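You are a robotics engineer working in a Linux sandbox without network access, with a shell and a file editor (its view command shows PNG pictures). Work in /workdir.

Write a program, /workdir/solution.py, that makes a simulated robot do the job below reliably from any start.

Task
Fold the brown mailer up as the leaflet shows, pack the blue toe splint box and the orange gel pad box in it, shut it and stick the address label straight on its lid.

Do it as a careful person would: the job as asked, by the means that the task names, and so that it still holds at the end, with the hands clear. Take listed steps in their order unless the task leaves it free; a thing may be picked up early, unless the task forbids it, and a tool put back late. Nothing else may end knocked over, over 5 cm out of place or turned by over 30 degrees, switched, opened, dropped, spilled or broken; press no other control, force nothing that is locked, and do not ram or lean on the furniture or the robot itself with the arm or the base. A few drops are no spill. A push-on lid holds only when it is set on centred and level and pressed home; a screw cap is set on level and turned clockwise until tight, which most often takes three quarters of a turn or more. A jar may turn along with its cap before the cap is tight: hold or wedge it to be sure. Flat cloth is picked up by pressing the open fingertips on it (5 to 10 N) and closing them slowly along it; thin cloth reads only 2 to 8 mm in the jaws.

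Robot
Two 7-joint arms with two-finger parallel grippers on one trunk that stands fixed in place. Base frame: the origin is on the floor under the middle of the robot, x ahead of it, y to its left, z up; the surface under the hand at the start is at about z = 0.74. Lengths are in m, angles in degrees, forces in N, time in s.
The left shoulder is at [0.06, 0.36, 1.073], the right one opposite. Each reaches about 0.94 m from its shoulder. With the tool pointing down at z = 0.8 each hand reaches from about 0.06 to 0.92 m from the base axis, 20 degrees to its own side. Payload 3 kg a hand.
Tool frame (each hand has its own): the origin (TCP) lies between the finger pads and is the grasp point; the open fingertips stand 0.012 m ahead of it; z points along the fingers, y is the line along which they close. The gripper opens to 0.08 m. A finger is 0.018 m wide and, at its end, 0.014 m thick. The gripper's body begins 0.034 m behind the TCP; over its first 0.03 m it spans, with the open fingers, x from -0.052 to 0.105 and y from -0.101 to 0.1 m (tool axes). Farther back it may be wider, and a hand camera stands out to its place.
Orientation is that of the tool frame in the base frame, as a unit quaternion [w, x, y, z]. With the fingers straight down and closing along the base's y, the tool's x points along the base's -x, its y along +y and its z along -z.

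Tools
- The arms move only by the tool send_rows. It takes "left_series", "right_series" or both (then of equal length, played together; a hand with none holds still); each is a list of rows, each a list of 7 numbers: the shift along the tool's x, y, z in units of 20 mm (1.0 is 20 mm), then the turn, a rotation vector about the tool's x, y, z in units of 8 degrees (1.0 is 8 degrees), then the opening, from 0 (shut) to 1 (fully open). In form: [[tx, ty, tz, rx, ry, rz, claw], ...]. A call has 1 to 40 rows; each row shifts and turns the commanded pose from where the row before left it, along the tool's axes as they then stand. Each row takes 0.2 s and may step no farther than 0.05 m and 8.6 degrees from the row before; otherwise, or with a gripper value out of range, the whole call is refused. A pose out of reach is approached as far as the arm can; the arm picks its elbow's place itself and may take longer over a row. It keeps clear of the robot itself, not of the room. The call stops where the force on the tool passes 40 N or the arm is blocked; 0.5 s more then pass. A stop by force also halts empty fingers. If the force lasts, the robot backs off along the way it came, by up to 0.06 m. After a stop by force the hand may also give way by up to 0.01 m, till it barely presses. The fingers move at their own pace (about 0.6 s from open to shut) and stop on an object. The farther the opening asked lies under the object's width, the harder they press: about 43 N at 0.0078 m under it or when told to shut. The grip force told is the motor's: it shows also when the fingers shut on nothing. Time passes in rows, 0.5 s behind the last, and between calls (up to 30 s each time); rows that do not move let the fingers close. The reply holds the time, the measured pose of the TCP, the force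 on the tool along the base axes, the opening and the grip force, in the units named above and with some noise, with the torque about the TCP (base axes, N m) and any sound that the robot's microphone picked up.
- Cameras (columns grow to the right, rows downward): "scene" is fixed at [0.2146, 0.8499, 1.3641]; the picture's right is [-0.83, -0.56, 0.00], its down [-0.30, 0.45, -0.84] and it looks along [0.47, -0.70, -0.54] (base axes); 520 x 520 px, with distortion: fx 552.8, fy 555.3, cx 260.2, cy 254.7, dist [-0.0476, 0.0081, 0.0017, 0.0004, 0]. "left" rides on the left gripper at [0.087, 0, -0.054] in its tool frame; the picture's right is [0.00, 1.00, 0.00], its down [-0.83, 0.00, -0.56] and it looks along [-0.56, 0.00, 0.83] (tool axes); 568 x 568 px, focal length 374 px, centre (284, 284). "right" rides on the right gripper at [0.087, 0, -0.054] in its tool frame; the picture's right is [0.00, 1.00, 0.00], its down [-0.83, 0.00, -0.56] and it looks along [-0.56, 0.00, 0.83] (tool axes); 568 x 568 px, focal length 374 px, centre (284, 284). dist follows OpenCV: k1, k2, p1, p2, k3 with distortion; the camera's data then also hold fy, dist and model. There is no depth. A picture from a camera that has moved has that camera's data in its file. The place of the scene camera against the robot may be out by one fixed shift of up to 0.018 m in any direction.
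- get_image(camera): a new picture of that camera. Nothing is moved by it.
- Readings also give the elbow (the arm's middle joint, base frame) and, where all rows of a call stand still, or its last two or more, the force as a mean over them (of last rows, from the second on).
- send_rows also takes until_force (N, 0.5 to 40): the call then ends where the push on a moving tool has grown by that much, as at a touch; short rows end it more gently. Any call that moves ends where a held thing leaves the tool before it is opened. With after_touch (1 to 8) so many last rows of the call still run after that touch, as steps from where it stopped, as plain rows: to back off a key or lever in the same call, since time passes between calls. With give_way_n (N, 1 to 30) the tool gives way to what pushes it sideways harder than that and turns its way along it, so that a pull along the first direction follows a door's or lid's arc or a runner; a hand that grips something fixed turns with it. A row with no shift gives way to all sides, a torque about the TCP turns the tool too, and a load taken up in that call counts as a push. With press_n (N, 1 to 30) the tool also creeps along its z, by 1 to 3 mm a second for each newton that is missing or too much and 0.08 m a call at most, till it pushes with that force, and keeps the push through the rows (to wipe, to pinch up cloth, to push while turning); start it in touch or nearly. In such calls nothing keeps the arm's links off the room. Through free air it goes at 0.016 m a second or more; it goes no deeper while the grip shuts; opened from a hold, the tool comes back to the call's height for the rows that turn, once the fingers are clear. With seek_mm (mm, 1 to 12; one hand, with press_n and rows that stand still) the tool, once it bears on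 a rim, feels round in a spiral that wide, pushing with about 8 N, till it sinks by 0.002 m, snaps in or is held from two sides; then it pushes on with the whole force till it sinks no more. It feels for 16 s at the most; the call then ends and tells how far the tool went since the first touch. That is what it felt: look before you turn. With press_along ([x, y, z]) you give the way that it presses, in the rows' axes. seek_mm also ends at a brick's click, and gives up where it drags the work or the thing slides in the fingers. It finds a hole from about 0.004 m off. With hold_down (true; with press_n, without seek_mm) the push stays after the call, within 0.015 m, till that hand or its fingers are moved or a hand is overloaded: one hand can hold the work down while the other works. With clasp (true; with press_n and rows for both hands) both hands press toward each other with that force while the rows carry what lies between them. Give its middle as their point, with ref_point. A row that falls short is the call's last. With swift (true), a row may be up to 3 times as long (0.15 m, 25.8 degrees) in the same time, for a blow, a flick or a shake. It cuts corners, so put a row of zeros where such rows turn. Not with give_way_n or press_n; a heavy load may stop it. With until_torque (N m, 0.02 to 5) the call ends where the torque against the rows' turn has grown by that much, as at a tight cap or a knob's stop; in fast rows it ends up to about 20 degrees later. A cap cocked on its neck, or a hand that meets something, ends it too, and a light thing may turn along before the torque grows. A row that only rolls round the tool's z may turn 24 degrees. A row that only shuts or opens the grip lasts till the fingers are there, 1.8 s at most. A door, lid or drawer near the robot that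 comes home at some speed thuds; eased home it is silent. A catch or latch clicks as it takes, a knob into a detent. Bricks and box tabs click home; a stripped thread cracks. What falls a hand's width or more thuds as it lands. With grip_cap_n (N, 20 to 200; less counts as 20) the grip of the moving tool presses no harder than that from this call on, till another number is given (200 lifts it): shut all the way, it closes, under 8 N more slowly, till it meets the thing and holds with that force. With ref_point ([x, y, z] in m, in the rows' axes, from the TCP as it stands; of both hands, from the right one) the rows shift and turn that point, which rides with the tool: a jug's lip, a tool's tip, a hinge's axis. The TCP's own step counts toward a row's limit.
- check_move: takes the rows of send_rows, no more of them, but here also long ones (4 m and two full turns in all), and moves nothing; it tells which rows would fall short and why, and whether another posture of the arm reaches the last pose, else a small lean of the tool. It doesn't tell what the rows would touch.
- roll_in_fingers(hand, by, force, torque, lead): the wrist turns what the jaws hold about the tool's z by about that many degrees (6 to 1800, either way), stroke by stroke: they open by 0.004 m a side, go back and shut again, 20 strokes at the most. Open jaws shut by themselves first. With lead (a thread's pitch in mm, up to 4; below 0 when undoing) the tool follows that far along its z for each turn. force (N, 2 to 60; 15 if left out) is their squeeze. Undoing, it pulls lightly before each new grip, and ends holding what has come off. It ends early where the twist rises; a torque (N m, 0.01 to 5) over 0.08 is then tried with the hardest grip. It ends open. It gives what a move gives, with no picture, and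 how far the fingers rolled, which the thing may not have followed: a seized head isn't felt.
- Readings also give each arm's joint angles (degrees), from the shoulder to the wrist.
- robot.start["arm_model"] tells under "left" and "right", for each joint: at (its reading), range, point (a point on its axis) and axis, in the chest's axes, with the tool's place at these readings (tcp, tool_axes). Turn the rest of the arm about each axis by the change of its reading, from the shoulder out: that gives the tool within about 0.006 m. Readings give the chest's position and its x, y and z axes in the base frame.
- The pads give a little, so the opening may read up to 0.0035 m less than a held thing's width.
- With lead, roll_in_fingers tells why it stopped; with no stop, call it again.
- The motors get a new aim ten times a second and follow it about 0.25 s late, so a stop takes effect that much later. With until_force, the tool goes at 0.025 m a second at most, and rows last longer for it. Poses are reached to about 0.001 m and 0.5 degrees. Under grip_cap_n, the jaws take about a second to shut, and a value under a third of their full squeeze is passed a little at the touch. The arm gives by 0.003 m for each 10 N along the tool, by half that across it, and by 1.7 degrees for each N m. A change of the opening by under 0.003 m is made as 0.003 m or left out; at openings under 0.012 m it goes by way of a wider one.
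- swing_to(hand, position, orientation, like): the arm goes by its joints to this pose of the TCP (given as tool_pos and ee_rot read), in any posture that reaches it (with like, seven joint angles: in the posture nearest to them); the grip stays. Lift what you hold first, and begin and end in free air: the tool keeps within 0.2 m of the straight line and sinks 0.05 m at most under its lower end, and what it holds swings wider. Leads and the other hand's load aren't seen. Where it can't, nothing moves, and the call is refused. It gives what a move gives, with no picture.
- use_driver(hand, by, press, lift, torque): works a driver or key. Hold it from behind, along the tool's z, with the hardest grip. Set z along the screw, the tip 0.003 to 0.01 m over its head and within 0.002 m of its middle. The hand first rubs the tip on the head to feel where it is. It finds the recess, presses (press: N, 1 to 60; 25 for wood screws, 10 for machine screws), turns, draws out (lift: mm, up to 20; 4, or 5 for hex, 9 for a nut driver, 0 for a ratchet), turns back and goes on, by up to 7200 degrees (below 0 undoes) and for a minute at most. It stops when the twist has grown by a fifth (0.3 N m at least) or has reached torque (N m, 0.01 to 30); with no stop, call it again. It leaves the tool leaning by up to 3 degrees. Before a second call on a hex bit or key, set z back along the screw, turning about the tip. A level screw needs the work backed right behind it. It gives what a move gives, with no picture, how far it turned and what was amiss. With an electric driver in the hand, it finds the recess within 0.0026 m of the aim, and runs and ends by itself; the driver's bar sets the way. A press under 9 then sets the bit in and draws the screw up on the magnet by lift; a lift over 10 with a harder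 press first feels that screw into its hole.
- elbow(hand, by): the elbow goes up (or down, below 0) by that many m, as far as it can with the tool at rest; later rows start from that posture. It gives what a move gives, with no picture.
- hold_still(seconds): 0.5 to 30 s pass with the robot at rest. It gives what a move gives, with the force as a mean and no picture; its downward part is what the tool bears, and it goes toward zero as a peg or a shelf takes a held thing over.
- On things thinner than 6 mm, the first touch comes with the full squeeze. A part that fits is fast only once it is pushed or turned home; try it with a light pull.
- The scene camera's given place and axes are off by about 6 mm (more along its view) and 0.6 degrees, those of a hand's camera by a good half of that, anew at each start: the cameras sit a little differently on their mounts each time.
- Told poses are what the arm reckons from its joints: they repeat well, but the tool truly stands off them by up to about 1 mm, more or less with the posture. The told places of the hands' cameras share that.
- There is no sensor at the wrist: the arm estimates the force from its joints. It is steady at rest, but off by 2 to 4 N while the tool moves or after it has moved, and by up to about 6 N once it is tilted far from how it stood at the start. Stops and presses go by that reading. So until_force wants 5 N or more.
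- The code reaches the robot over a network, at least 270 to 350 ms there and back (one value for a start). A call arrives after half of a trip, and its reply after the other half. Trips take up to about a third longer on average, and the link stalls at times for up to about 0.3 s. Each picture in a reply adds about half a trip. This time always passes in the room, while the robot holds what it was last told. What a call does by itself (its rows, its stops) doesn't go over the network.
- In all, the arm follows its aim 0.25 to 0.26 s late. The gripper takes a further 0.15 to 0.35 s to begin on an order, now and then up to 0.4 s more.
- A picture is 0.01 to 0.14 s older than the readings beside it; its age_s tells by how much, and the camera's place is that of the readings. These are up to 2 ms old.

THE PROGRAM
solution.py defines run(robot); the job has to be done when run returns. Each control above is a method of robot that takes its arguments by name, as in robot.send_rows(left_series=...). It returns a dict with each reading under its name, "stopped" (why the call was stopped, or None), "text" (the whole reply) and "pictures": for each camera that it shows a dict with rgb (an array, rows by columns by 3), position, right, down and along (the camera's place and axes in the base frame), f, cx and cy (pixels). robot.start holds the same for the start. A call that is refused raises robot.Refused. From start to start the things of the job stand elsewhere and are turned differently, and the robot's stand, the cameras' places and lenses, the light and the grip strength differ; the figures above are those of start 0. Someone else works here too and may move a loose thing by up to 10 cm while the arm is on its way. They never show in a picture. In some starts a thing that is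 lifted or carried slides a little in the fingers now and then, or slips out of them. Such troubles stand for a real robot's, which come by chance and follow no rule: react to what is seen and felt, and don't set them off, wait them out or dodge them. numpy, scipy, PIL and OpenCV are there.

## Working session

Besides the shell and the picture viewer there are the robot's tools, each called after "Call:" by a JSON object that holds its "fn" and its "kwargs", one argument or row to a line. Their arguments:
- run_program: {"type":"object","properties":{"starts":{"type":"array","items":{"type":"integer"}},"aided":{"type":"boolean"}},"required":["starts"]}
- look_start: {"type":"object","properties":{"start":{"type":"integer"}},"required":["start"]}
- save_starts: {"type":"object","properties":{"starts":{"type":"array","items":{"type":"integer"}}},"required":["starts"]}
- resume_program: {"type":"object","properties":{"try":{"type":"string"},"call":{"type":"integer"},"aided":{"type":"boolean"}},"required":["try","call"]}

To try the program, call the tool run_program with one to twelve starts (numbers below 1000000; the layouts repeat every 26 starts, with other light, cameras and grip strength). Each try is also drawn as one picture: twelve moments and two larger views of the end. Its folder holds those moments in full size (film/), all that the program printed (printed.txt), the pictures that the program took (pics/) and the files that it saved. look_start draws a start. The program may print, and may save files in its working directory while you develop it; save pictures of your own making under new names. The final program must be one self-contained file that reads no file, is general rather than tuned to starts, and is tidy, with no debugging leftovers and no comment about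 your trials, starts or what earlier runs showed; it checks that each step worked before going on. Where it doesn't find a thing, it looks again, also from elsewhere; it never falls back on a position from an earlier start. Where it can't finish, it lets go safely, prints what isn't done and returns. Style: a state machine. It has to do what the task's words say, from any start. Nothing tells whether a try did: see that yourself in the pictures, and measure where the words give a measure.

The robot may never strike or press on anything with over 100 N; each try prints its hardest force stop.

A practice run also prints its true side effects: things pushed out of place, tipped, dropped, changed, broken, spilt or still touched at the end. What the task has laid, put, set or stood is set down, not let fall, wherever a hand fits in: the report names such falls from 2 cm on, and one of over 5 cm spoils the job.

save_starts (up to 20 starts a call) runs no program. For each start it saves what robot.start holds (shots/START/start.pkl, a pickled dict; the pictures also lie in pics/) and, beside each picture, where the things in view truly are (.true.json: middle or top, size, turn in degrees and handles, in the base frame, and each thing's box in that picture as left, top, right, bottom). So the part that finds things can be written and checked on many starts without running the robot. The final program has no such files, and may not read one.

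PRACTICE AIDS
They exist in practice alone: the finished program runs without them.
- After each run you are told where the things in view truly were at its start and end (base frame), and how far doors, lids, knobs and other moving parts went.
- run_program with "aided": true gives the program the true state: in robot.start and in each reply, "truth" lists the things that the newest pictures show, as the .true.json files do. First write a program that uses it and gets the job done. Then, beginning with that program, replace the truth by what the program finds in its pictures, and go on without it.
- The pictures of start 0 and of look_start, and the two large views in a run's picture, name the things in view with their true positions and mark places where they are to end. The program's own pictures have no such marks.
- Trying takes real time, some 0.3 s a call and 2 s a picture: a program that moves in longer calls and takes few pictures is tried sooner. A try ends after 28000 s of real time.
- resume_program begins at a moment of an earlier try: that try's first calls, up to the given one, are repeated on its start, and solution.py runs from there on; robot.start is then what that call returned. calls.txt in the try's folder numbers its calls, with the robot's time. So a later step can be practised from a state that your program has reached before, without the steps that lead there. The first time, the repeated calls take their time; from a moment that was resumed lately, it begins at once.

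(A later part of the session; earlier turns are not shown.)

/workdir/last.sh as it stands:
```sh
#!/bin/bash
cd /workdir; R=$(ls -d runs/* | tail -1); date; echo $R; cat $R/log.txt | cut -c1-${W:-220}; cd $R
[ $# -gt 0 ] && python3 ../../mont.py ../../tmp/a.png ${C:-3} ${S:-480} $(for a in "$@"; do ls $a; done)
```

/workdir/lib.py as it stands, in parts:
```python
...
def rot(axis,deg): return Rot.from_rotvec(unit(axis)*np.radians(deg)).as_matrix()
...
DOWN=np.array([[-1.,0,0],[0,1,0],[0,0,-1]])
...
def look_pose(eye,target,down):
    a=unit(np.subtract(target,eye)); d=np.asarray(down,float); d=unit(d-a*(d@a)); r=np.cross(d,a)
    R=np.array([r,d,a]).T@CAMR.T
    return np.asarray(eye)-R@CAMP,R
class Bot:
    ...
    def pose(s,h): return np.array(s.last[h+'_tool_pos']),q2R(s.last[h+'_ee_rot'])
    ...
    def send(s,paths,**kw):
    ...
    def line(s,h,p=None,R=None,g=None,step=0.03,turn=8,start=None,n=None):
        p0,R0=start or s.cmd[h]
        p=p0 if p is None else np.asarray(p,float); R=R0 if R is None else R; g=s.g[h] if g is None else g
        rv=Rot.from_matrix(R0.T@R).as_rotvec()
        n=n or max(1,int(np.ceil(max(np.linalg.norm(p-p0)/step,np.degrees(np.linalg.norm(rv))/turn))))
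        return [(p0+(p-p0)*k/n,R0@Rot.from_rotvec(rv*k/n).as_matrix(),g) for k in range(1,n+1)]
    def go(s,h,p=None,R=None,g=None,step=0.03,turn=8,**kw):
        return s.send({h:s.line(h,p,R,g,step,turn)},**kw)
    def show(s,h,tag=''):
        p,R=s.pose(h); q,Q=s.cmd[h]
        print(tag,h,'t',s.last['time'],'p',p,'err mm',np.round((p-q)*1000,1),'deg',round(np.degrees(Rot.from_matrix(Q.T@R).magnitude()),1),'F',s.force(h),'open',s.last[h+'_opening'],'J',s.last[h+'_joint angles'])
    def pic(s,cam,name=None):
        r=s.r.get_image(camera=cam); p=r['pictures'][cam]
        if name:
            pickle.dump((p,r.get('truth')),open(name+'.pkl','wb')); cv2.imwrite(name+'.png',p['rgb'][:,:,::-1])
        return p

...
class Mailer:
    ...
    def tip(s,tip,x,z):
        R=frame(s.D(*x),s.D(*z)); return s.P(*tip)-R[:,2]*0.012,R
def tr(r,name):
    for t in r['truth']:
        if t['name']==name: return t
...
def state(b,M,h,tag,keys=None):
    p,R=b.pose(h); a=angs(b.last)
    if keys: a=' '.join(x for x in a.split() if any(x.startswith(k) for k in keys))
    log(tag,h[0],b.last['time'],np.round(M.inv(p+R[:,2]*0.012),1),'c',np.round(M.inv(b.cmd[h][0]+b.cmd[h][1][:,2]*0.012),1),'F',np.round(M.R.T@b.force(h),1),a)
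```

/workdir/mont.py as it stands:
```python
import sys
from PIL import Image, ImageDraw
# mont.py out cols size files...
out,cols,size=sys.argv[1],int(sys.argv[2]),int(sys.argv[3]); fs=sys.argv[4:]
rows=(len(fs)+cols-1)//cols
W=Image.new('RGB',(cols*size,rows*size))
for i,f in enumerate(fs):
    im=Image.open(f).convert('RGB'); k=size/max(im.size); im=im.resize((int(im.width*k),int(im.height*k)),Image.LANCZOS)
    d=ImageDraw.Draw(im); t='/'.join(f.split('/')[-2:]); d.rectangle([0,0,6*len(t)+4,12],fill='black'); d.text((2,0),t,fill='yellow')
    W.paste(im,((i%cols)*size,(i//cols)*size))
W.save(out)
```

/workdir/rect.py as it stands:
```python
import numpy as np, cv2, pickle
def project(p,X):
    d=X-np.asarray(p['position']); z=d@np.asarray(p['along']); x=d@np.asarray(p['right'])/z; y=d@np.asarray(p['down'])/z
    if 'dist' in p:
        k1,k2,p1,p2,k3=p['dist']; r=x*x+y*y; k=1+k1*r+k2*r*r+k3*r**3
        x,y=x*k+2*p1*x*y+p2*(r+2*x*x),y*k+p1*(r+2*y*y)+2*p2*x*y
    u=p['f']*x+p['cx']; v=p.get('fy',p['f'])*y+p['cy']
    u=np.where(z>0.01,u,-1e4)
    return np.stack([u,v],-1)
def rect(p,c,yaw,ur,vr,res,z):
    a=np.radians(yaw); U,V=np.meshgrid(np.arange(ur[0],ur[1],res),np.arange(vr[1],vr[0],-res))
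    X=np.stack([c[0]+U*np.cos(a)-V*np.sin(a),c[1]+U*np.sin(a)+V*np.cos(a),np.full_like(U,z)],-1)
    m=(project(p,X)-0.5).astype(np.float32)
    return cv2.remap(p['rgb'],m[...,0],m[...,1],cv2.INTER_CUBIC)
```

Call:
{"fn": "run_program", "kwargs": {
  "starts": [9],
  "aided": true
}}

```text
start 9: the program ran to its end; ended at 57 s after 26 calls; force stops 0; side effects: parcel is still touched; picture: runs/005_start9/film.png
truly, at the start (base frame, m): brown mailer middle [0.536, 0.162, 0.741], turned -81.0 degrees; blue toe splint box middle [0.604, 0.457, 0.749], turned 46.0 degrees; brown mailer inside top [0.54, 0.163, 0.743], turned -81.0 degrees; orange gel pad box middle [0.804, 0.395, 0.748], turned 15.0 degrees; address label middle [0.719, -0.194, 0.815], turned -58.0 degrees; brown mailer left inner wall middle [0.507, 0.351, 0.741], turned to 0.0 degrees (shut 90.0, open 0.0); brown mailer left wall top middle [0.512, 0.318, 0.741], turned to 0.0 degrees (shut 90.0, open 0.0); brown mailer left outer wall middle [0.517, 0.285, 0.741], turned to -0.0 degrees (shut 90.0, open 0.0); brown mailer left back ear middle [0.603, 0.289, 0.741], turned to 0.0 degrees (shut 90.0, open 0.0); brown mailer left front ear middle [0.434, 0.263, 0.741], turned to -0.0 degrees (shut 90.0, open 0.0); brown mailer right inner wall middle [0.565, -0.027, 0.741], turned to 0.0 degrees (shut 90.0, open 0.0); brown mailer right wall top middle [0.56, 0.006, 0.741], turned to 0.0 degrees (shut 90.0, open 0.0); brown mailer right outer wall middle [0.555, 0.04, 0.741], turned to -0.0 degrees (shut 90.0, open 0.0); brown mailer right back ear middle [0.638, 0.062, 0.741], turned to 0.0 degrees (shut 90.0, open 0.0); brown mailer left lid wing middle [0.691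, 0.292, 0.741], turned to 0.0 degrees (shut 90.0, open 0.0); label feeder middle [0.755, -0.172, 0.777], turned -58.0 degrees
truly, at the end (base frame, m): brown mailer middle [0.537, 0.162, 0.741], turned -81.0 degrees; blue toe splint box middle [0.604, 0.457, 0.749], turned 46.0 degrees; brown mailer inside top [0.541, 0.163, 0.743], turned -81.0 degrees; orange gel pad box middle [0.804, 0.395, 0.748], turned 15.0 degrees; address label middle [0.719, -0.194, 0.815], turned -58.0 degrees; brown mailer front wall middle [0.451, 0.149, 0.742], turned to 0.0 degrees (shut 90.0, open 0.0); brown mailer back wall middle [0.623, 0.176, 0.741], turned to 0.0 degrees (shut 90.0, open 0.0); brown mailer left outer wall middle [0.518, 0.285, 0.742], turned to 0.0 degrees (shut 90.0, open 0.0); brown mailer right inner wall middle [0.566, -0.026, 0.743], turned to 0.3 degrees (shut 90.0, open 0.0); brown mailer right wall top middle [0.561, 0.006, 0.742], turned to 0.6 degrees (shut 90.0, open 0.0); brown mailer left front ear middle [0.435, 0.263, 0.742], turned to 0.0 degrees (shut 90.0, open 0.0); brown mailer left back ear middle [0.604, 0.289, 0.742], turned to 0.0 degrees (shut 90.0, open 0.0); brown mailer left wall top middle [0.513, 0.318, 0.742], turned to -0.0 degrees (shut 90.0, open 0.0); brown mailer right outer wall middle [0.556, 0.04, 0.742], turned to 0.7 degrees (shut 90.0, open 0.0); brown mailer right front ear middle [0.47, 0.036, 0.742], turned to 0.0 degrees (shut 90.0, open 0.0); brown mailer right back ear middle [0.639, 0.062, 0.742], turned to 0.0 degrees (shut 90.0, open 0.0)
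truly, parts that move: brown mailer left inner wall turns from 90 (shut) to 0 (open) degrees: 0 at the start, 0 to 0 on the way, 0 at the end; brown mailer left wall top turns from 90 (shut) to 0 (open) degrees: 0 at the start, 0 to 0 on the way, -0 at the end; brown mailer left outer wall turns from 90 (shut) to 0 (open) degrees: -0 at the start, -0 to -0 on the way, 0 at the end; brown mailer left back ear turns from 90 (shut) to 0 (open) degrees: 0 at the start, 0 to 0 on the way, 0 at the end; brown mailer left front ear turns from 90 (shut) to 0 (open) degrees: -0 at the start, -0 to -0 on the way, 0 at the end; brown mailer right inner wall turns from 90 (shut) to 0 (open) degrees: 0 at the start, 0 to 0.3 on the way, 0.3 at the end; brown mailer right wall top turns from 90 (shut) to 0 (open) degrees: 0 at the start, 0 to 0.6 on the way, 0.6 at the end; brown mailer right outer wall turns from 90 (shut) to 0 (open) degrees: -0 at the start, -0 to 2.2 on the way, 0.7 at the end
```

```bash
cd /workdir; C=4 ./last.sh 'p??.png' 'film/11*'
```

```text
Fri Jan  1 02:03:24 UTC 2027
runs/005_start9
press l 8.6 [-20.3   0.1   3.2] c [-20.   0.   8.] F [-3.1 -4.8 19.1] RinW=-0 RoutW=0 RWtop=-0
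-0.275, 1.2739]
left joints allow a turn about the tool's z of: [190.0, -220.0]
chest position: [-0.0003, -0.0001, 1.0732]
chest axes: [[1.0, 0.0, 0.0004], [0.0, 1.0, 0.0001], [-0.0004, -0.0001, 1.0]]
up r 10.5 [245.2  -1.    0.2] c [245.   -0.    0.7] F [-0.6 -1.   0.1] RinW=-0 RoutW=0 RWtop=-0
press l 10.5 [-20.3   0.1   3.2] c [-20.   0.   8.] F [-3.3 -4.9 19.6] RinW=-0 RoutW=0 RWtop=-0
in r 11.5 [232.7  -0.4   0.6] c [232.   -0.    0.7] F [-0.4 -0.8  0.2] RinW=-0 RoutW=0 RWtop=-0
in r 12.6 [230.2  -0.5   0.1] c [230.    0.    0.7] F [-1.  -0.7  0.3] RinW=-0 RoutW=0 RWtop=-0
in r 13.6 [229.4  -0.9   0. ] c [228.    0.    0.7] F [ 1.6 -0.3  0.6] RinW=-0 RoutW=0 RWtop=-0
in r 14.8 [229.4  -0.9   0. ] c [227.   -0.    0.7] F [ 3.1 -0.9  0.6] RinW=-0 RoutW=0 RWtop=-0
lift r 15.8 [229.2  -0.9   2.2] c [227.  -0.   3.] F [ 3.3 -0.5  0.3] RinW=-0 RoutW=0.9 RWtop=-0
lift r 17.1 [228.7  -0.3   5.6] c [226.5  -0.    6. ] F [ 4.8 -0.7  0.3] RinW=0.1 RoutW=2.2 RWtop=0.4
lift r 18.4 [225.8  -0.8   9.9] c [226.  -0.  10.] F [-0.7 -0.2  0. ] RinW=0.3 RoutW=0.7 RWtop=0.6
lift r 20.6 [223.9  -0.6  19.6] c [224.   0.  20.] F [-1.  -0.6 -0.7] RinW=0.3 RoutW=0.7 RWtop=0.6
lift r 22.2 [220.1  -0.9  29.6] c [220.  -0.  30.] F [-0.2  0.1  0.4] RinW=0.3 RoutW=0.7 RWtop=0.6
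lift r 24.1 [210.2  -0.6  40. ] c [210.  -0.  40.] F [ 0.6 -0.5 -0.7] RinW=0.3 RoutW=0.7 RWtop=0.6
lift r 26.3 [195.   -0.4  44.2] c [195.   0.  45.] F [ 0.1 -0.  -0.6] RinW=0.3 RoutW=0.7 RWtop=0.6
lift r 29.2 [180.2  -0.7  53.7] c [180.  -0.  55.] F [-0.3 -1.7  0. ] RinW=0.3 RoutW=0.7 RWtop=0.6
lift r 31.4 [159.6  -0.8  58.9] c [160.   0.  60.] F [-0.5 -1.2  0.1] RinW=0.3 RoutW=0.7 RWtop=0.6
lift r 33.7 [140.   -0.6  59.5] c [140.  -0.  60.] F [ 0.3 -1.   0.6] RinW=0.3 RoutW=0.7 RWtop=0.6
lift r 36.0 [119.2  -0.4  64. ] c [120.   0.  65.] F [-0.1 -0.3  0.2] RinW=0.3 RoutW=0.7 RWtop=0.6
end l 36.0 [-20.5   0.5   3.2] c [-20.   0.   8.] F [-2.8 -3.6 18.3] M[0.537, 0.162, 0.741] y-81 t0 bW=0 fW=0 LbE=0 LfE=0 LoutW=0 LWtop=-0 RbE=0 RfE=0 RinW=0.3 RoutW=0.7 RWtop=0.6
53.4944121837616
off r 39.1 [219.5  -1.2  99.5] c [220.  -0. 100.] F [ 0.2 -0.1 -0.7] RinW=0.3 RoutW=0.7 RWtop=0.6
wait r 44.9 [219.5  -1.2  99.4] c [220.  -0. 100.] F [ 0.1 -0.1 -0.9] RinW=0.3 RoutW=0.7 RWtop=0.6
67.7061243057251
wait r 50.8 [219.5  -1.2  99.4] c [220.  -0. 100.] F [ 0.1 -0.2 -0.7] RinW=0.3 RoutW=0.7 RWtop=0.6
77.34600734710693
wait r 56.7 [219.5  -1.2  99.4] c [220.  -0. 100.] F [ 0.1 -0.2 -0.7] RinW=0.3 RoutW=0.7 RWtop=0.6
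86.71467757225037
```

View /workdir/tmp/a.png

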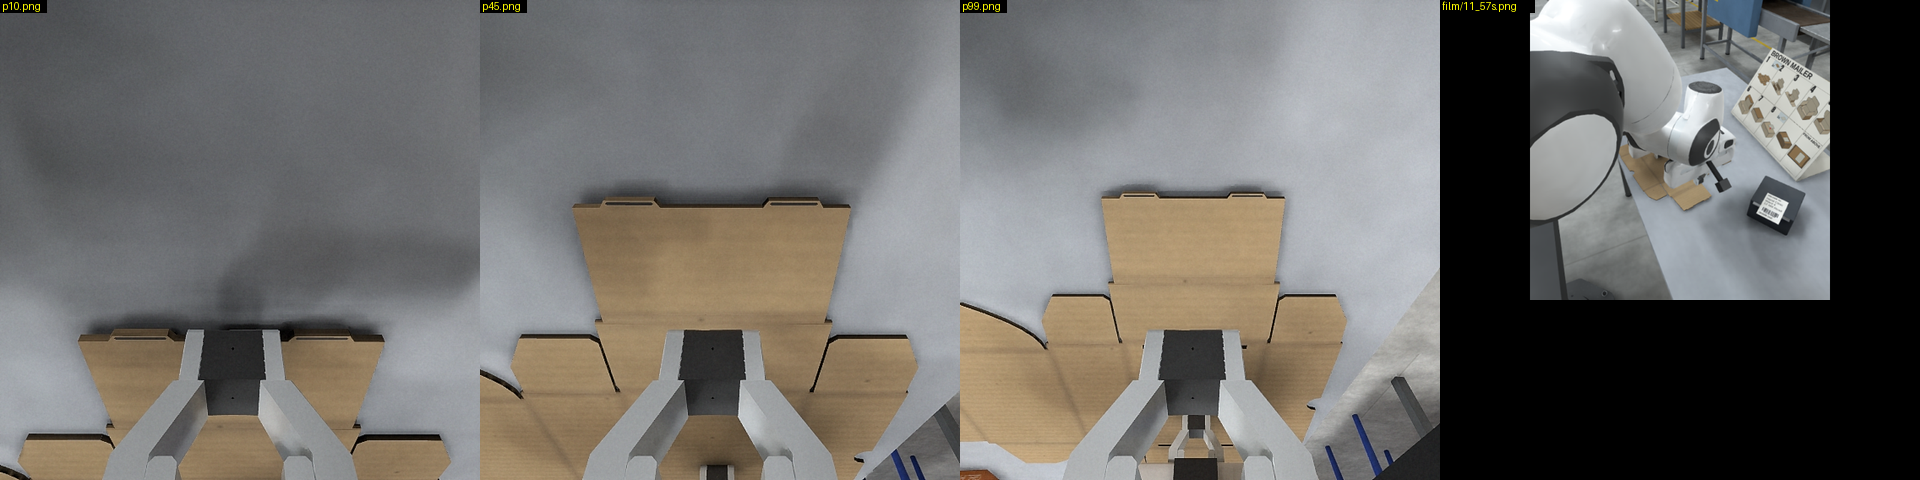

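```bash
cd /workdir; cat > solution.py <<'E'
import sys,os,time; sys.path.insert(0,'/workdir')
from lib import *
def run(robot):
    b=Bot(robot)
    P=np.array([0.5,0.12,1.0])
    b.send({'left':b.line('left',P,DOWN,0.5,step=0.04),'right':b.line('right',*look_pose([0.5,-0.2,1.06],P+[0,0,0.05],[0,0,1]),1,step=0.04)})
    b.show('right')
    out=[]
    for i,(yaw,g) in enumerate([(0,0.5),(-90,0.5),(90,0.5)]):
        b.go('left',P,rot([0,0,1],yaw)@DOWN,g,turn=8.5); b.show('left')
        out.append((b.pic('right','h%d'%i),b.pose('left')))
    b.go('right',*look_pose([0.5,-0.03,1.0],P+[0,0,0.0],[0,0,1]),1,step=0.02); b.show('right')
    for i,(yaw,g) in enumerate([(90,0.25),(0,0.25)]):
        b.go('left',P,rot([0,0,1],yaw)@DOWN,g,turn=8.5); b.show('left')
        out.append((b.pic('right','h%d'%(i+3)),b.pose('left')))
    pickle.dump(out,open('hand.pkl','wb'))
E
```

```text
(no output)
```

Call:
{"fn": "run_program", "kwargs": {
  "starts": [9]
}}

```text
start 9: the program ran to its end; ended at 22 s after 12 calls; force stops 1, the hardest at 49 N; side effects: none; picture: runs/006_start9/film.png
truly, at the start (base frame, m): brown mailer middle [0.536, 0.162, 0.741], turned -81.0 degrees; blue toe splint box middle [0.604, 0.457, 0.749], turned 46.0 degrees; brown mailer inside top [0.54, 0.163, 0.743], turned -81.0 degrees; orange gel pad box middle [0.804, 0.395, 0.748], turned 15.0 degrees; address label middle [0.719, -0.194, 0.815], turned -58.0 degrees; brown mailer left inner wall middle [0.507, 0.351, 0.741], turned to 0.0 degrees (shut 90.0, open 0.0); brown mailer left wall top middle [0.512, 0.318, 0.741], turned to 0.0 degrees (shut 90.0, open 0.0); brown mailer left outer wall middle [0.517, 0.285, 0.741], turned to -0.0 degrees (shut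 90.0, open 0.0); brown mailer left back ear middle [0.603, 0.289, 0.741], turned to 0.0 degrees (shut 90.0, open 0.0); brown mailer left front ear middle [0.434, 0.263, 0.741], turned to -0.0 degrees (shut 90.0, open 0.0); brown mailer right inner wall middle [0.565, -0.027, 0.741], turned to 0.0 degrees (shut 90.0, open 0.0); brown mailer right wall top middle [0.56, 0.006, 0.741], turned to 0.0 degrees (shut 90.0, open 0.0); brown mailer right outer wall middle [0.555, 0.04, 0.741], turned to -0.0 degrees (shut 90.0, open 0.0); brown mailer right back ear middle [0.638, 0.062, 0.741], turned to 0.0 degrees (shut 90.0, open 0.0); brown mailer left lid wing middle [0.691, 0.292, 0.741], turned to 0.0 degrees (shut 90.0, open 0.0); label feeder middle [0.755, -0.172, 0.777], turned -58.0 degrees
truly, at the end (base frame, m): brown mailer middle [0.536, 0.162, 0.741], turned -81.0 degrees; blue toe splint box middle [0.604, 0.457, 0.749], turned 46.0 degrees; brown mailer inside top [0.54, 0.163, 0.743], turned -81.0 degrees; orange gel pad box middle [0.804, 0.395, 0.748], turned 15.0 degrees; address label middle [0.719, -0.194, 0.815], turned -58.0 degrees; brown mailer front wall middle [0.45, 0.149, 0.741], turned to 0.0 degrees (shut 90.0, open 0.0); brown mailer right outer wall middle [0.555, 0.04, 0.741], turned to -0.0 degrees (shut 90.0, open 0.0); brown mailer right front ear middle [0.469, 0.036, 0.741], turned to -0.0 degrees (shut 90.0, open 0.0); brown mailer back wall middle [0.622, 0.176, 0.741], turned to -0.0 degrees (shut 90.0, open 0.0); brown mailer right wall top middle [0.56, 0.006, 0.741], turned to 0.0 degrees (shut 90.0, open 0.0); brown mailer right back ear middle [0.638, 0.062, 0.741], turned to 0.0 degrees (shut 90.0, open 0.0); brown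 mailer left front ear middle [0.434, 0.263, 0.741], turned to -0.0 degrees (shut 90.0, open 0.0); brown mailer left outer wall middle [0.517, 0.285, 0.741], turned to -0.0 degrees (shut 90.0, open 0.0); brown mailer right inner wall middle [0.565, -0.027, 0.741], turned to 0.0 degrees (shut 90.0, open 0.0); brown mailer left back ear middle [0.603, 0.289, 0.741], turned to 0.0 degrees (shut 90.0, open 0.0); brown mailer left wall top middle [0.512, 0.318, 0.741], turned to 0.0 degrees (shut 90.0, open 0.0)
truly, parts that move: brown mailer left inner wall turns from 90 (shut) to 0 (open) degrees: 0 at the start, 0 to 0 on the way, 0 at the end; brown mailer left wall top turns from 90 (shut) to 0 (open) degrees: 0 at the start, 0 to 0 on the way, 0 at the end; brown mailer left outer wall turns from 90 (shut) to 0 (open) degrees: -0 at the start, -0 to -0 on the way, -0 at the end; brown mailer left back ear turns from 90 (shut) to 0 (open) degrees: 0 at the start, 0 to 0 on the way, 0 at the end; brown mailer left front ear turns from 90 (shut) to 0 (open) degrees: -0 at the start, -0 to -0 on the way, -0 at the end; brown mailer right inner wall turns from 90 (shut) to 0 (open) degrees: 0 at the start, 0 to 0 on the way, 0 at the end; brown mailer right wall top turns from 90 (shut) to 0 (open) degrees: 0 at the start, 0 to 0 on the way, 0 at the end; brown mailer right outer wall turns from 90 (shut) to 0 (open) degrees: -0 at the start, -0 to -0 on the way, -0 at the end
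 right t 3.3 p [ 0.4997 -0.1051  1.0987] err mm [-0.3  0.1  0. ] deg 0.5 F [-0.2  0.7 -0.9] open 0.0801 J [23.4, -12.6, -6.4, 137.5, 64.7, 57.2, -112.4]
 left t 4.4 p [0.4998 0.1205 0.9998] err mm [-0.2  0.5 -0.2] deg 0.2 F [0.9 0.6 1.6] open 0.04 J [7.3, -3.0, 21.1, 133.1, 1.4, 49.7, 27.7]
 left t 8.0 p [0.4999 0.1207 0.9998] err mm [-0.1  0.7 -0.2] deg 0.2 F [0.5 0.1 0.1] open 0.04 J [10.2, -3.0, 18.2, 133.2, 1.2, 49.5, -62.4]
 left t 13.8 p [0.4998 0.1209 0.9999] err mm [-0.2  0.9 -0.1] deg 0.2 F [1.2 0.4 0.7] open 0.04 J [6.1, -3.0, 22.3, 133.1, 1.6, 49.8, 117.4]
 right t 17.0 p [0.5037 0.0517 1.0461] err mm [  3.7 -11.9   4.5] deg 0.3 F [ -3.6 -26.7   8. ] open 0.0801 J [32.2, 3.9, 3.7, 127.0, 81.0, 42.4, -115.9]
 left t 18.4 p [0.5018 0.1309 0.9939] err mm [ 1.8 10.9 -6.1] deg 1.3 F [ 3.5 27.8 -8.5] open 0.02 J [5.5, -3.0, 21.5, 134.1, 3.1, 48.9, 115.7]
 left t 20.9 p [0.5084 0.1319 0.9928] err mm [0. 0. 0.] deg 0.0 F [2.2 3.7 0.1] open 0.02 J [6.3, -0.4, 20.4, 130.8, 1.1, 52.4, 84.7]
```

```bash
cd /workdir; R=$(ls -d runs/* | tail -1); python3 - <<E
from rect import *
out=pickle.load(open('$R/hand.pkl','rb'))
ims=[]
for k,(p,(P,R)) in enumerate(out):
    ax=0 if abs(R[0,0])>0.7 else 1
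    S,res,st=(0.14,0.00044,20) if k<3 else (0.05,0.000157,10)
    z0=0.03 if k<3 else 0.025
    U,V=np.meshgrid(np.arange(-S,S,res),np.arange(z0-2*S,z0,res))
    X=P+U[...,None]*R[:,ax]+V[...,None]*R[:,2]
    m=(project(p,X)-0.5).astype(np.float32)
    im=cv2.remap(p['rgb'],m[...,0],m[...,1],cv2.INTER_CUBIC)[:636,:636,::-1].copy()
    for u in range(-140,141,st):
        x=int((u/1000+S)/res); cv2.line(im,(x,0),(x,640),(0,0,255) if u==0 else (200,160,0),1); cv2.putText(im,str(u),(x+1,12),0,0.35,(0,255,255))
    for v in range(-240,31,st):
        y=int((v/1000-z0+2*S)/res); cv2.line(im,(0,y),(640,y),(0,0,255) if v==0 else (200,160,0),1); cv2.putText(im,str(v),(1,y-1),0,0.35,(0,255,255))
    cv2.putText(im,'xy'[ax],(600,620),0,1,(0,255,255),2)
    ims.append(im)
ims.append(0*ims[0])
cv2.imwrite('tmp/a.png',np.vstack([np.hstack(ims[:3]),np.hstack(ims[3:])]))
E
```

```text
(no output)
```

View /workdir/tmp/a.png

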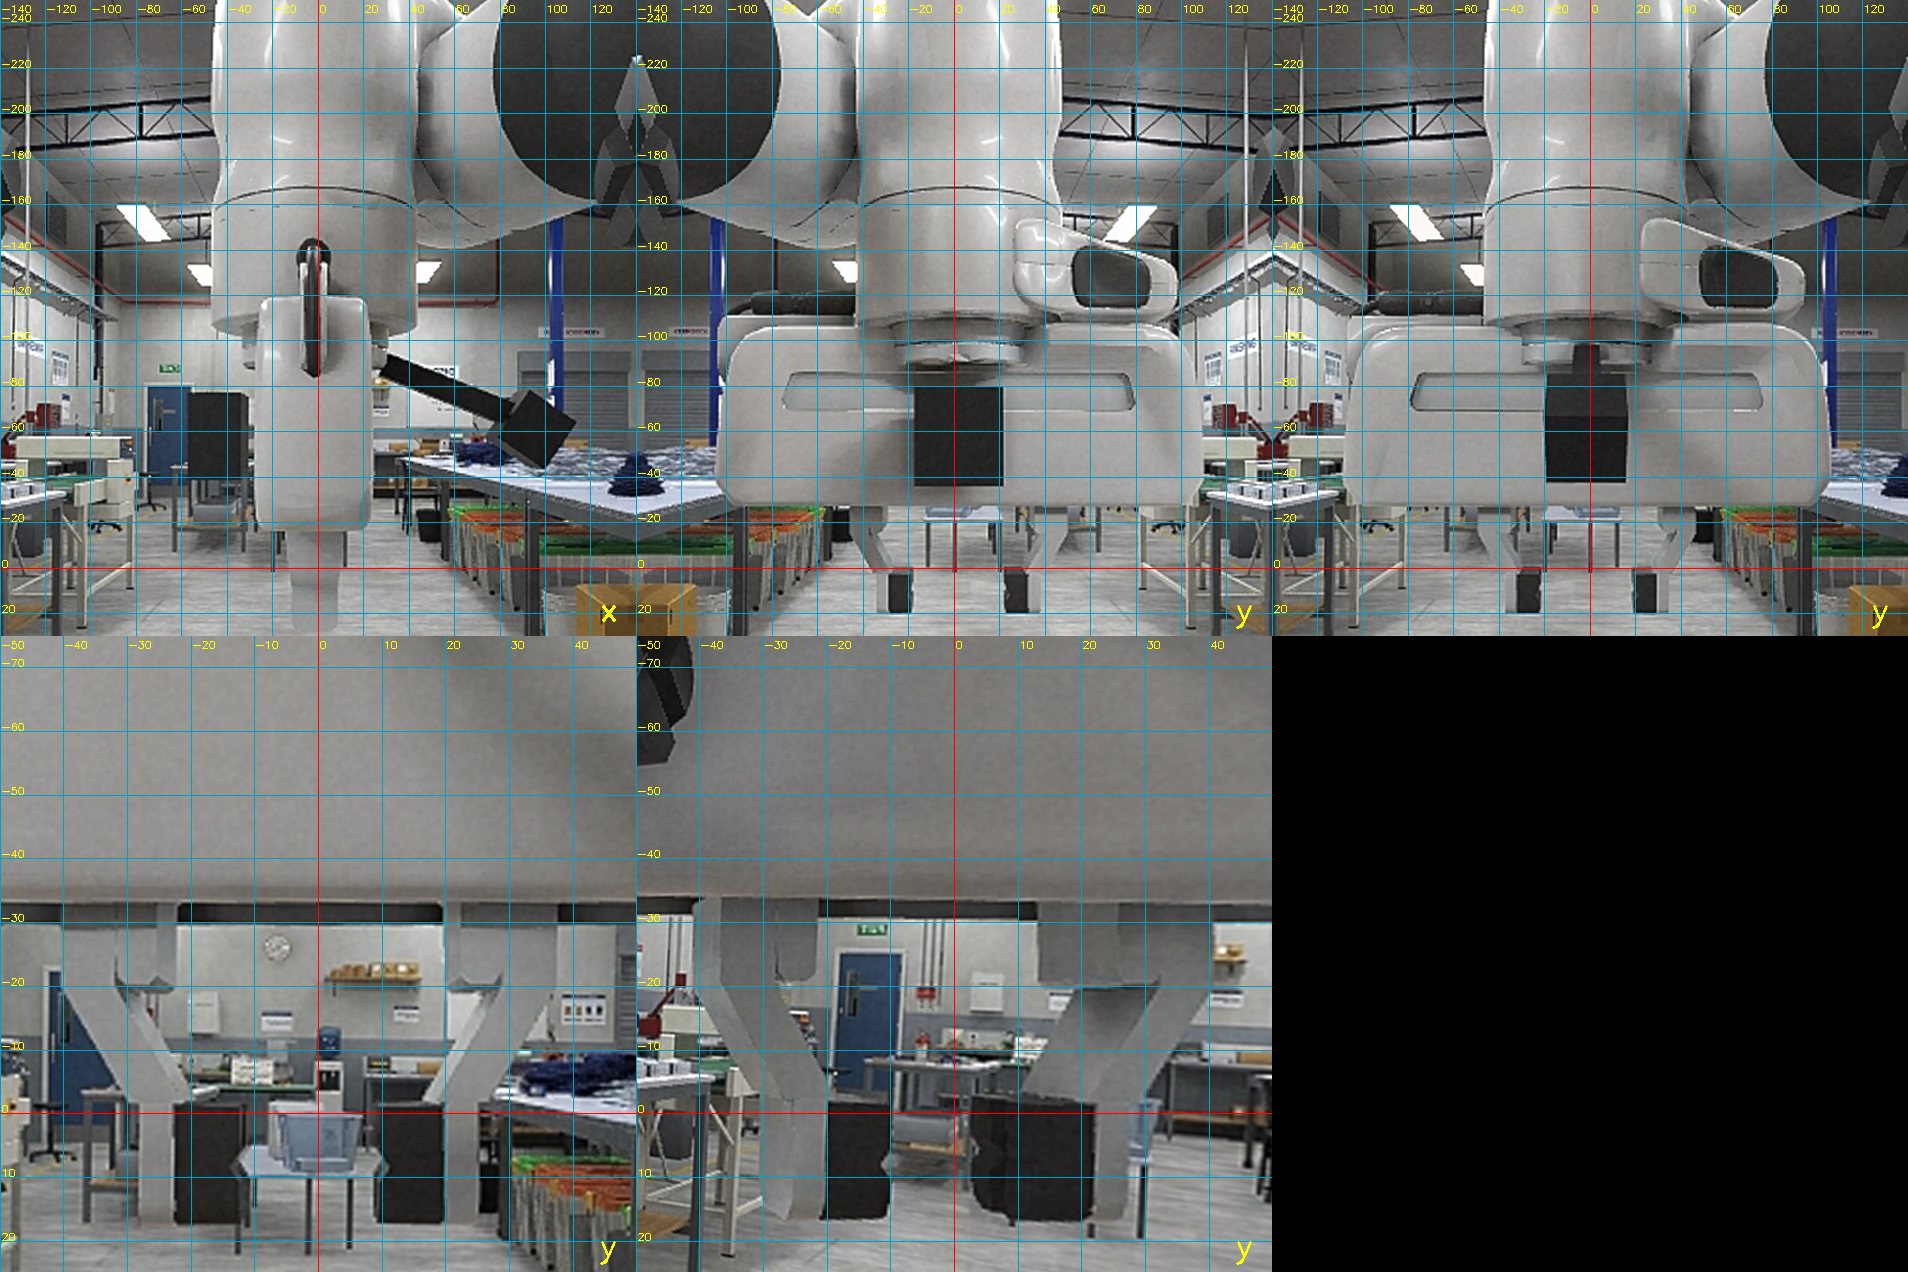

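```bash
cd /workdir; python3 -c "import matplotlib" ; cat >> lib.py <<'E'
def corner(M,out,along,s,w,tilt,side=1):
    """finger's near bottom edge at distance s along out, height w; hand leans outward by tilt; side=1: camera outside"""
    o=np.array([*out,0.]); t=np.array([-o[1],o[0],0]); a=np.radians(tilt); up=np.array([0,0,1.])
    z=-o*np.sin(a)-up*np.cos(a); x=o*np.cos(a)-up*np.sin(a)
    return M.tip(o*s+t*along+up*w+9*x,side*x,z)
E
cat > solution.py <<'E'
import sys,os,time; sys.path.insert(0,'/workdir')
from lib import *
def run(robot):
    b=Bot(robot); M=Mailer([0.536,0.162],-81)
    K=['Rin','Rout','RW','fW']
    def st(h,tag,k=K): state(b,M,h,tag,k)
    L=lambda *t: M.tip(t,(-1,0,0),(0.3,0,-1)); R=lambda *t: corner(M,(1,0),0,*t)
    b.send({'left':b.line('left',*L(-60,0,100),0,step=0.045),'right':b.line('right',*R(230,100,0),0,step=0.045)})
    b.send({'left':b.line('left',*L(-60,0,10),0,step=0.015),'right':b.line('right',*R(230,6,0),0,step=0.015)})
    b.send({'left':b.line('left',n=6)},press_n=20,hold_down=True); st('left','press')
    b.go('right',*R(226,0,0),step=0.003); st('right','up')
    b.go('right',*R(216,0,0),step=0.003); st('right','in')
    for u,w,a in ((216,5,10),(215,10,22),(212,20,30),(205,35,30),(190,55,30),(170,75,30),(140,90,30),(110,100,30),(80,100,30)):
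        b.go('right',*R(u,w,a),step=0.006,turn=4); st('right','lift')
        if w in (20,75): b.pic('left','p%d'%w)
    b.pic('left','p80')
    b.go('right',*R(130,100,30),step=0.006); st('right','off')
    b.go('right',*R(230,100,30),step=0.01); st('right','off')
    for i in range(2):
        b.last=robot.hold_still(seconds=3); st('right','wait')
    b.pic('left','p99')
E
```

```text
Traceback (most recent call last):
  File "<string>", line 1, in <module>
    import matplotlib
ModuleNotFoundError: No module named 'matplotlib'
```

Call:
{"fn": "run_program", "kwargs": {
  "starts": [9],
  "aided": true
}}

```text
start 9: the program ran to its end; ended at 44 s after 22 calls; force stops 0; side effects: parcel is still touched; picture: runs/007_start9/film.png
truly, at the start (base frame, m): brown mailer middle [0.536, 0.162, 0.741], turned -81.0 degrees; blue toe splint box middle [0.604, 0.457, 0.749], turned 46.0 degrees; brown mailer inside top [0.54, 0.163, 0.743], turned -81.0 degrees; orange gel pad box middle [0.804, 0.395, 0.748], turned 15.0 degrees; address label middle [0.719, -0.194, 0.815], turned -58.0 degrees; brown mailer left inner wall middle [0.507, 0.351, 0.741], turned to 0.0 degrees (shut 90.0, open 0.0); brown mailer left wall top middle [0.512, 0.318, 0.741], turned to 0.0 degrees (shut 90.0, open 0.0); brown mailer left outer wall middle [0.517, 0.285, 0.741], turned to -0.0 degrees (shut 90.0, open 0.0); brown mailer left back ear middle [0.603, 0.289, 0.741], turned to 0.0 degrees (shut 90.0, open 0.0); brown mailer left front ear middle [0.434, 0.263, 0.741], turned to -0.0 degrees (shut 90.0, open 0.0); brown mailer right inner wall middle [0.565, -0.027, 0.741], turned to 0.0 degrees (shut 90.0, open 0.0); brown mailer right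 wall top middle [0.56, 0.006, 0.741], turned to 0.0 degrees (shut 90.0, open 0.0); brown mailer right outer wall middle [0.555, 0.04, 0.741], turned to -0.0 degrees (shut 90.0, open 0.0); brown mailer right back ear middle [0.638, 0.062, 0.741], turned to 0.0 degrees (shut 90.0, open 0.0); brown mailer left lid wing middle [0.691, 0.292, 0.741], turned to 0.0 degrees (shut 90.0, open 0.0); label feeder middle [0.755, -0.172, 0.777], turned -58.0 degrees
truly, at the end (base frame, m): brown mailer middle [0.537, 0.162, 0.741], turned -81.0 degrees; blue toe splint box middle [0.604, 0.457, 0.749], turned 46.0 degrees; brown mailer inside top [0.541, 0.163, 0.743], turned -81.0 degrees; orange gel pad box middle [0.804, 0.395, 0.748], turned 15.0 degrees; address label middle [0.719, -0.194, 0.815], turned -58.0 degrees; brown mailer left outer wall middle [0.518, 0.285, 0.742], turned to 0.0 degrees (shut 90.0, open 0.0); brown mailer left wall top middle [0.513, 0.318, 0.742], turned to -0.0 degrees (shut 90.0, open 0.0); brown mailer left front ear middle [0.435, 0.263, 0.742], turned to 0.0 degrees (shut 90.0, open 0.0); brown mailer left back ear middle [0.604, 0.289, 0.742], turned to 0.0 degrees (shut 90.0, open 0.0); brown mailer front wall middle [0.451, 0.149, 0.742], turned to 0.0 degrees (shut 90.0, open 0.0); brown mailer back wall middle [0.623, 0.176, 0.741], turned to 0.0 degrees (shut 90.0, open 0.0); brown mailer right inner wall middle [0.566, -0.027, 0.742], turned to 0.2 degrees (shut 90.0, open 0.0); brown mailer left inner wall middle [0.508, 0.351, 0.742], turned to -0.0 degrees (shut 90.0, open 0.0); brown mailer right wall top middle [0.561, 0.006, 0.742], turned to 0.1 degrees (shut 90.0, open 0.0); brown mailer right outer wall middle [0.556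, 0.04, 0.741], turned to -0.0 degrees (shut 90.0, open 0.0); brown mailer left lid wing middle [0.692, 0.292, 0.742], turned to 0.0 degrees (shut 90.0, open 0.0)
truly, parts that move: brown mailer left inner wall turns from 90 (shut) to 0 (open) degrees: 0 at the start, 0 to 0 on the way, -0 at the end; brown mailer left wall top turns from 90 (shut) to 0 (open) degrees: 0 at the start, 0 to 0 on the way, -0 at the end; brown mailer left outer wall turns from 90 (shut) to 0 (open) degrees: -0 at the start, -0 to -0 on the way, 0 at the end; brown mailer left back ear turns from 90 (shut) to 0 (open) degrees: 0 at the start, 0 to 0 on the way, 0 at the end; brown mailer left front ear turns from 90 (shut) to 0 (open) degrees: -0 at the start, -0 to -0 on the way, 0 at the end; brown mailer right inner wall turns from 90 (shut) to 0 (open) degrees: 0 at the start, 0 to 0.3 on the way, 0.2 at the end; brown mailer right wall top turns from 90 (shut) to 0 (open) degrees: 0 at the start, 0 to 0.3 on the way, 0.1 at the end; brown mailer right outer wall turns from 90 (shut) to 0 (open) degrees: -0 at the start, -0 to 0.1 on the way, -0 at the end
```

```bash
cd /workdir; C=4 ./last.sh 'p??.png'
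```

```text
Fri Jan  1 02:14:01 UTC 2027
runs/007_start9
press l 7.8 [-58.6   0.5   5.4] c [-60.   0.  10.] F [-2.1 -3.6 17.7] fW=0 RinW=-0 RoutW=0 RWtop=-0
up r 9.3 [235.3  -0.9   0.3] c [235.   0.   0.] F [ 0.1 -0.3  0.6] fW=0 RinW=-0 RoutW=0 RWtop=-0
in r 11.0 [229.6  -0.4   0.2] c [225.  -0.   0.] F [ 8.2 -1.8  2.5] fW=0 RinW=0 RoutW=0 RWtop=0
lift r 13.3 [224.7  -0.5   3.3] c [224.9  -0.    3.4] F [-0.9 -0.7  0.2] fW=0 RinW=0.3 RoutW=0.1 RWtop=0.3
lift r 15.1 [222.5  -0.7   6.6] c [223.3  -0.    6.6] F [-0.7 -1.4 -1.1] fW=0 RinW=0.2 RoutW=-0 RWtop=0.1
lift r 16.4 [219.6   0.1  15.4] c [219.8  -0.   15.5] F [-0.6 -0.  -0.8] fW=0 RinW=0.2 RoutW=-0 RWtop=0.1
lift r 18.4 [213.1  -0.2  30. ] c [212.8  -0.   30.5] F [-0.6 -0.6 -1.3] fW=0 RinW=0.2 RoutW=-0 RWtop=0.1
lift r 20.3 [197.6  -0.4  50.7] c [197.8   0.   50.5] F [-0.1 -0.3 -1.7] fW=0 RinW=0.2 RoutW=-0 RWtop=0.1
lift r 22.1 [177.8  -0.3  70.3] c [177.8  -0.   70.5] F [ 0.2  0.2 -0.3] fW=0 RinW=0.2 RoutW=-0 RWtop=0.1
lift r 24.9 [147.9   0.2  85.7] c [147.8   0.   85.5] F [-0.5 -0.  -0.4] fW=0 RinW=0.2 RoutW=-0 RWtop=0.1
lift r 27.0 [117.5  -0.5  95.8] c [117.8   0.   95.5] F [-0.4 -0.1 -1. ] fW=0 RinW=0.2 RoutW=-0 RWtop=0.1
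lift r 29.1 [87.9 -0.4 95.1] c [87.8  0.  95.5] F [-0.4 -1.1 -0.3] fW=0 RoutW=-0 RWtop=0.1
off r 32.3 [137.5   0.1  95.7] c [137.8  -0.   95.5] F [-0.4 -1.2 -0.5] fW=0 RinW=0.2 RoutW=-0 RWtop=0.1
off r 35.5 [238.3  -0.2  95.8] c [237.8  -0.   95.5] F [-0.9 -1.  -0.4] fW=0 RinW=0.2 RoutW=-0 RWtop=0.1
wait r 39.3 [238.2  -0.2  95.8] c [237.8  -0.   95.5] F [-0.9 -1.  -0.5] fW=0 RinW=0.2 RoutW=-0 RWtop=0.1
wait r 43.2 [238.2  -0.2  95.8] c [237.8  -0.   95.5] F [-0.9 -1.  -0.5] fW=0 RinW=0.2 RoutW=-0 RWtop=0.1
```

```bash
cd /workdir; cat > solution.py <<'E'
import sys,os,time; sys.path.insert(0,'/workdir')
from lib import *
def run(robot):
    b=Bot(robot); M=Mailer([0.536,0.162],-81)
    K=['Rin','Rout','RW','fW','M','y']
    def st(h,tag,k=K): state(b,M,h,tag,k)
    L=lambda *t: M.tip(t,(0,-1,0),(0,0,-1))
    b.send({'left':b.line('left',*L(0,30,60),1,step=0.045),'right':b.line('right',[0.45,-0.25,0.95],DOWN,0,step=0.045)})
    b.go('left',*L(0,30,7),step=0.012)
    b.go('left',*L(0,30,0),step=0.003); st('left','press')
    M=Mailer([0.415,0.05],-90)
    b.go('left',*L(0,30,0),step=0.012); st('left','drag')
    b.go('left',*L(0,30,40),step=0.02); st('left','drag')
    m=tr(b.last,'brown mailer'); M=Mailer(m['centre'],m['yaw'])
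    L=lambda *t: M.tip(t,(-1,0,0),(0.3,0,-1)); R=lambda *t: corner(M,(1,0),-35,*t)
    b.send({'left':b.line('left',*L(-60,30,40),0,step=0.045),'right':b.line('right',*R(240,60,30),0,step=0.045)})
    b.send({'left':b.line('left',*L(-60,30,9),0,step=0.015),'right':b.line('right',*R(240,15,30),0,step=0.015)})
    b.send({'left':b.line('left',n=6)},press_n=10,hold_down=True); st('left','press')
    b.go('right',*R(235,-10,30),step=0.004,until_force=8); st('right','down')
    b.pic('right','p00')
    for u,w,a in ((212,-10,30),(212,0,30),(212,10,30),(210,20,30),(203,35,30),(188,55,30),(165,75,30),(135,90,30),(105,90,30),(80,90,30)):
        b.go('right',*R(u,w,a),step=0.008,turn=4); st('right','lift')
        if w in (20,75): b.pic('left','p%d'%w)
    b.pic('left','p80')
    b.go('right',*R(130,90,30),step=0.008); st('right','off')
    b.go('right',*R(230,90,30),step=0.015); st('right','off')
    for i in range(2):
        b.last=robot.hold_still(seconds=3); st('right','wait')
    b.pic('left','p99')
E
```

```text
(no output)
```

Call:
{"fn": "run_program", "kwargs": {
  "starts": [9],
  "aided": true
}}

```text
start 9: the program ran to its end; ended at 50 s after 28 calls; force stops 3, the hardest at 65 N; side effects: parcel is still touched; picture: runs/008_start9/film.png
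truly, at the start (base frame, m): brown mailer middle [0.536, 0.162, 0.741], turned -81.0 degrees; blue toe splint box middle [0.604, 0.457, 0.749], turned 46.0 degrees; brown mailer inside top [0.54, 0.163, 0.743], turned -81.0 degrees; orange gel pad box middle [0.804, 0.395, 0.748], turned 15.0 degrees; address label middle [0.719, -0.194, 0.815], turned -58.0 degrees; brown mailer left inner wall middle [0.507, 0.351, 0.741], turned to 0.0 degrees (shut 90.0, open 0.0); brown mailer left wall top middle [0.512, 0.318, 0.741], turned to 0.0 degrees (shut 90.0, open 0.0); brown mailer left outer wall middle [0.517, 0.285, 0.741], turned to -0.0 degrees (shut 90.0, open 0.0); brown mailer left back ear middle [0.603, 0.289, 0.741], turned to 0.0 degrees (shut 90.0, open 0.0); brown mailer left front ear middle [0.434, 0.263, 0.741], turned to -0.0 degrees (shut 90.0, open 0.0); brown mailer right inner wall middle [0.565, -0.027, 0.741], turned to 0.0 degrees (shut 90.0, open 0.0); brown mailer right wall top middle [0.56, 0.006, 0.741], turned to 0.0 degrees (shut 90.0, open 0.0); brown mailer right outer wall middle [0.555, 0.04, 0.741], turned to -0.0 degrees (shut 90.0, open 0.0); brown mailer right back ear middle [0.638, 0.062, 0.741], turned to 0.0 degrees (shut 90.0, open 0.0); brown mailer left lid wing middle [0.691, 0.292, 0.741], turned to 0.0 degrees (shut 90.0, open 0.0); label feeder middle [0.755, -0.172, 0.777], turned -58.0 degrees
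truly, at the end (base frame, m): brown mailer middle [0.45, 0.08, 0.741], turned -85.0 degrees; blue toe splint box middle [0.604, 0.457, 0.749], turned 46.0 degrees; brown mailer inside top [0.454, 0.08, 0.743], turned -85.0 degrees; orange gel pad box middle [0.804, 0.395, 0.748], turned 15.0 degrees; address label middle [0.719, -0.194, 0.815], turned -58.0 degrees; brown mailer left outer wall middle [0.44, 0.204, 0.742], turned to 0.0 degrees (shut 90.0, open 0.0); brown mailer left back ear middle [0.526, 0.202, 0.742], turned to 0.0 degrees (shut 90.0, open 0.0); brown mailer back wall middle [0.537, 0.087, 0.741], turned to -0.0 degrees (shut 90.0, open 0.0); brown mailer left wall top middle [0.437, 0.237, 0.742], turned to 0.0 degrees (shut 90.0, open 0.0); brown mailer right inner wall middle [0.467, -0.11, 0.742], turned to 0.0 degrees (shut 90.0, open 0.0); brown mailer left front ear middle [0.355, 0.187, 0.742], turned to 0.0 degrees (shut 90.0, open 0.0); brown mailer left inner wall middle [0.434, 0.271, 0.742], turned to 0.0 degrees (shut 90.0, open 0.0); brown mailer front wall middle [0.364, 0.073, 0.742], turned to 0.0 degrees (shut 90.0, open 0.0); brown mailer right wall top middle [0.464, -0.077, 0.741], turned to 0.0 degrees (shut 90.0, open 0.0); brown mailer left lid wing middle [0.614, 0.199, 0.742], turned to 0.0 degrees (shut 90.0, open 0.0); brown mailer right outer wall middle [0.461, -0.043, 0.741], turned to -0.0 degrees (shut 90.0, open 0.0)
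truly, parts that move: brown mailer left inner wall turns from 90 (shut) to 0 (open) degrees: 0 at the start, 0 to 0 on the way, 0 at the end; brown mailer left wall top turns from 90 (shut) to 0 (open) degrees: 0 at the start, 0 to 0 on the way, 0 at the end; brown mailer left outer wall turns from 90 (shut) to 0 (open) degrees: -0 at the start, -0 to -0 on the way, 0 at the end; brown mailer left back ear turns from 90 (shut) to 0 (open) degrees: 0 at the start, 0 to 0 on the way, 0 at the end; brown mailer left front ear turns from 90 (shut) to 0 (open) degrees: -0 at the start, -0 to -0 on the way, 0 at the end; brown mailer right inner wall turns from 90 (shut) to 0 (open) degrees: 0 at the start, 0 to 0 on the way, 0 at the end; brown mailer right wall top turns from 90 (shut) to 0 (open) degrees: 0 at the start, 0 to 0 on the way, 0 at the end; brown mailer right outer wall turns from 90 (shut) to 0 (open) degrees: -0 at the start, -0 to -0 on the way, -0 at the end
```

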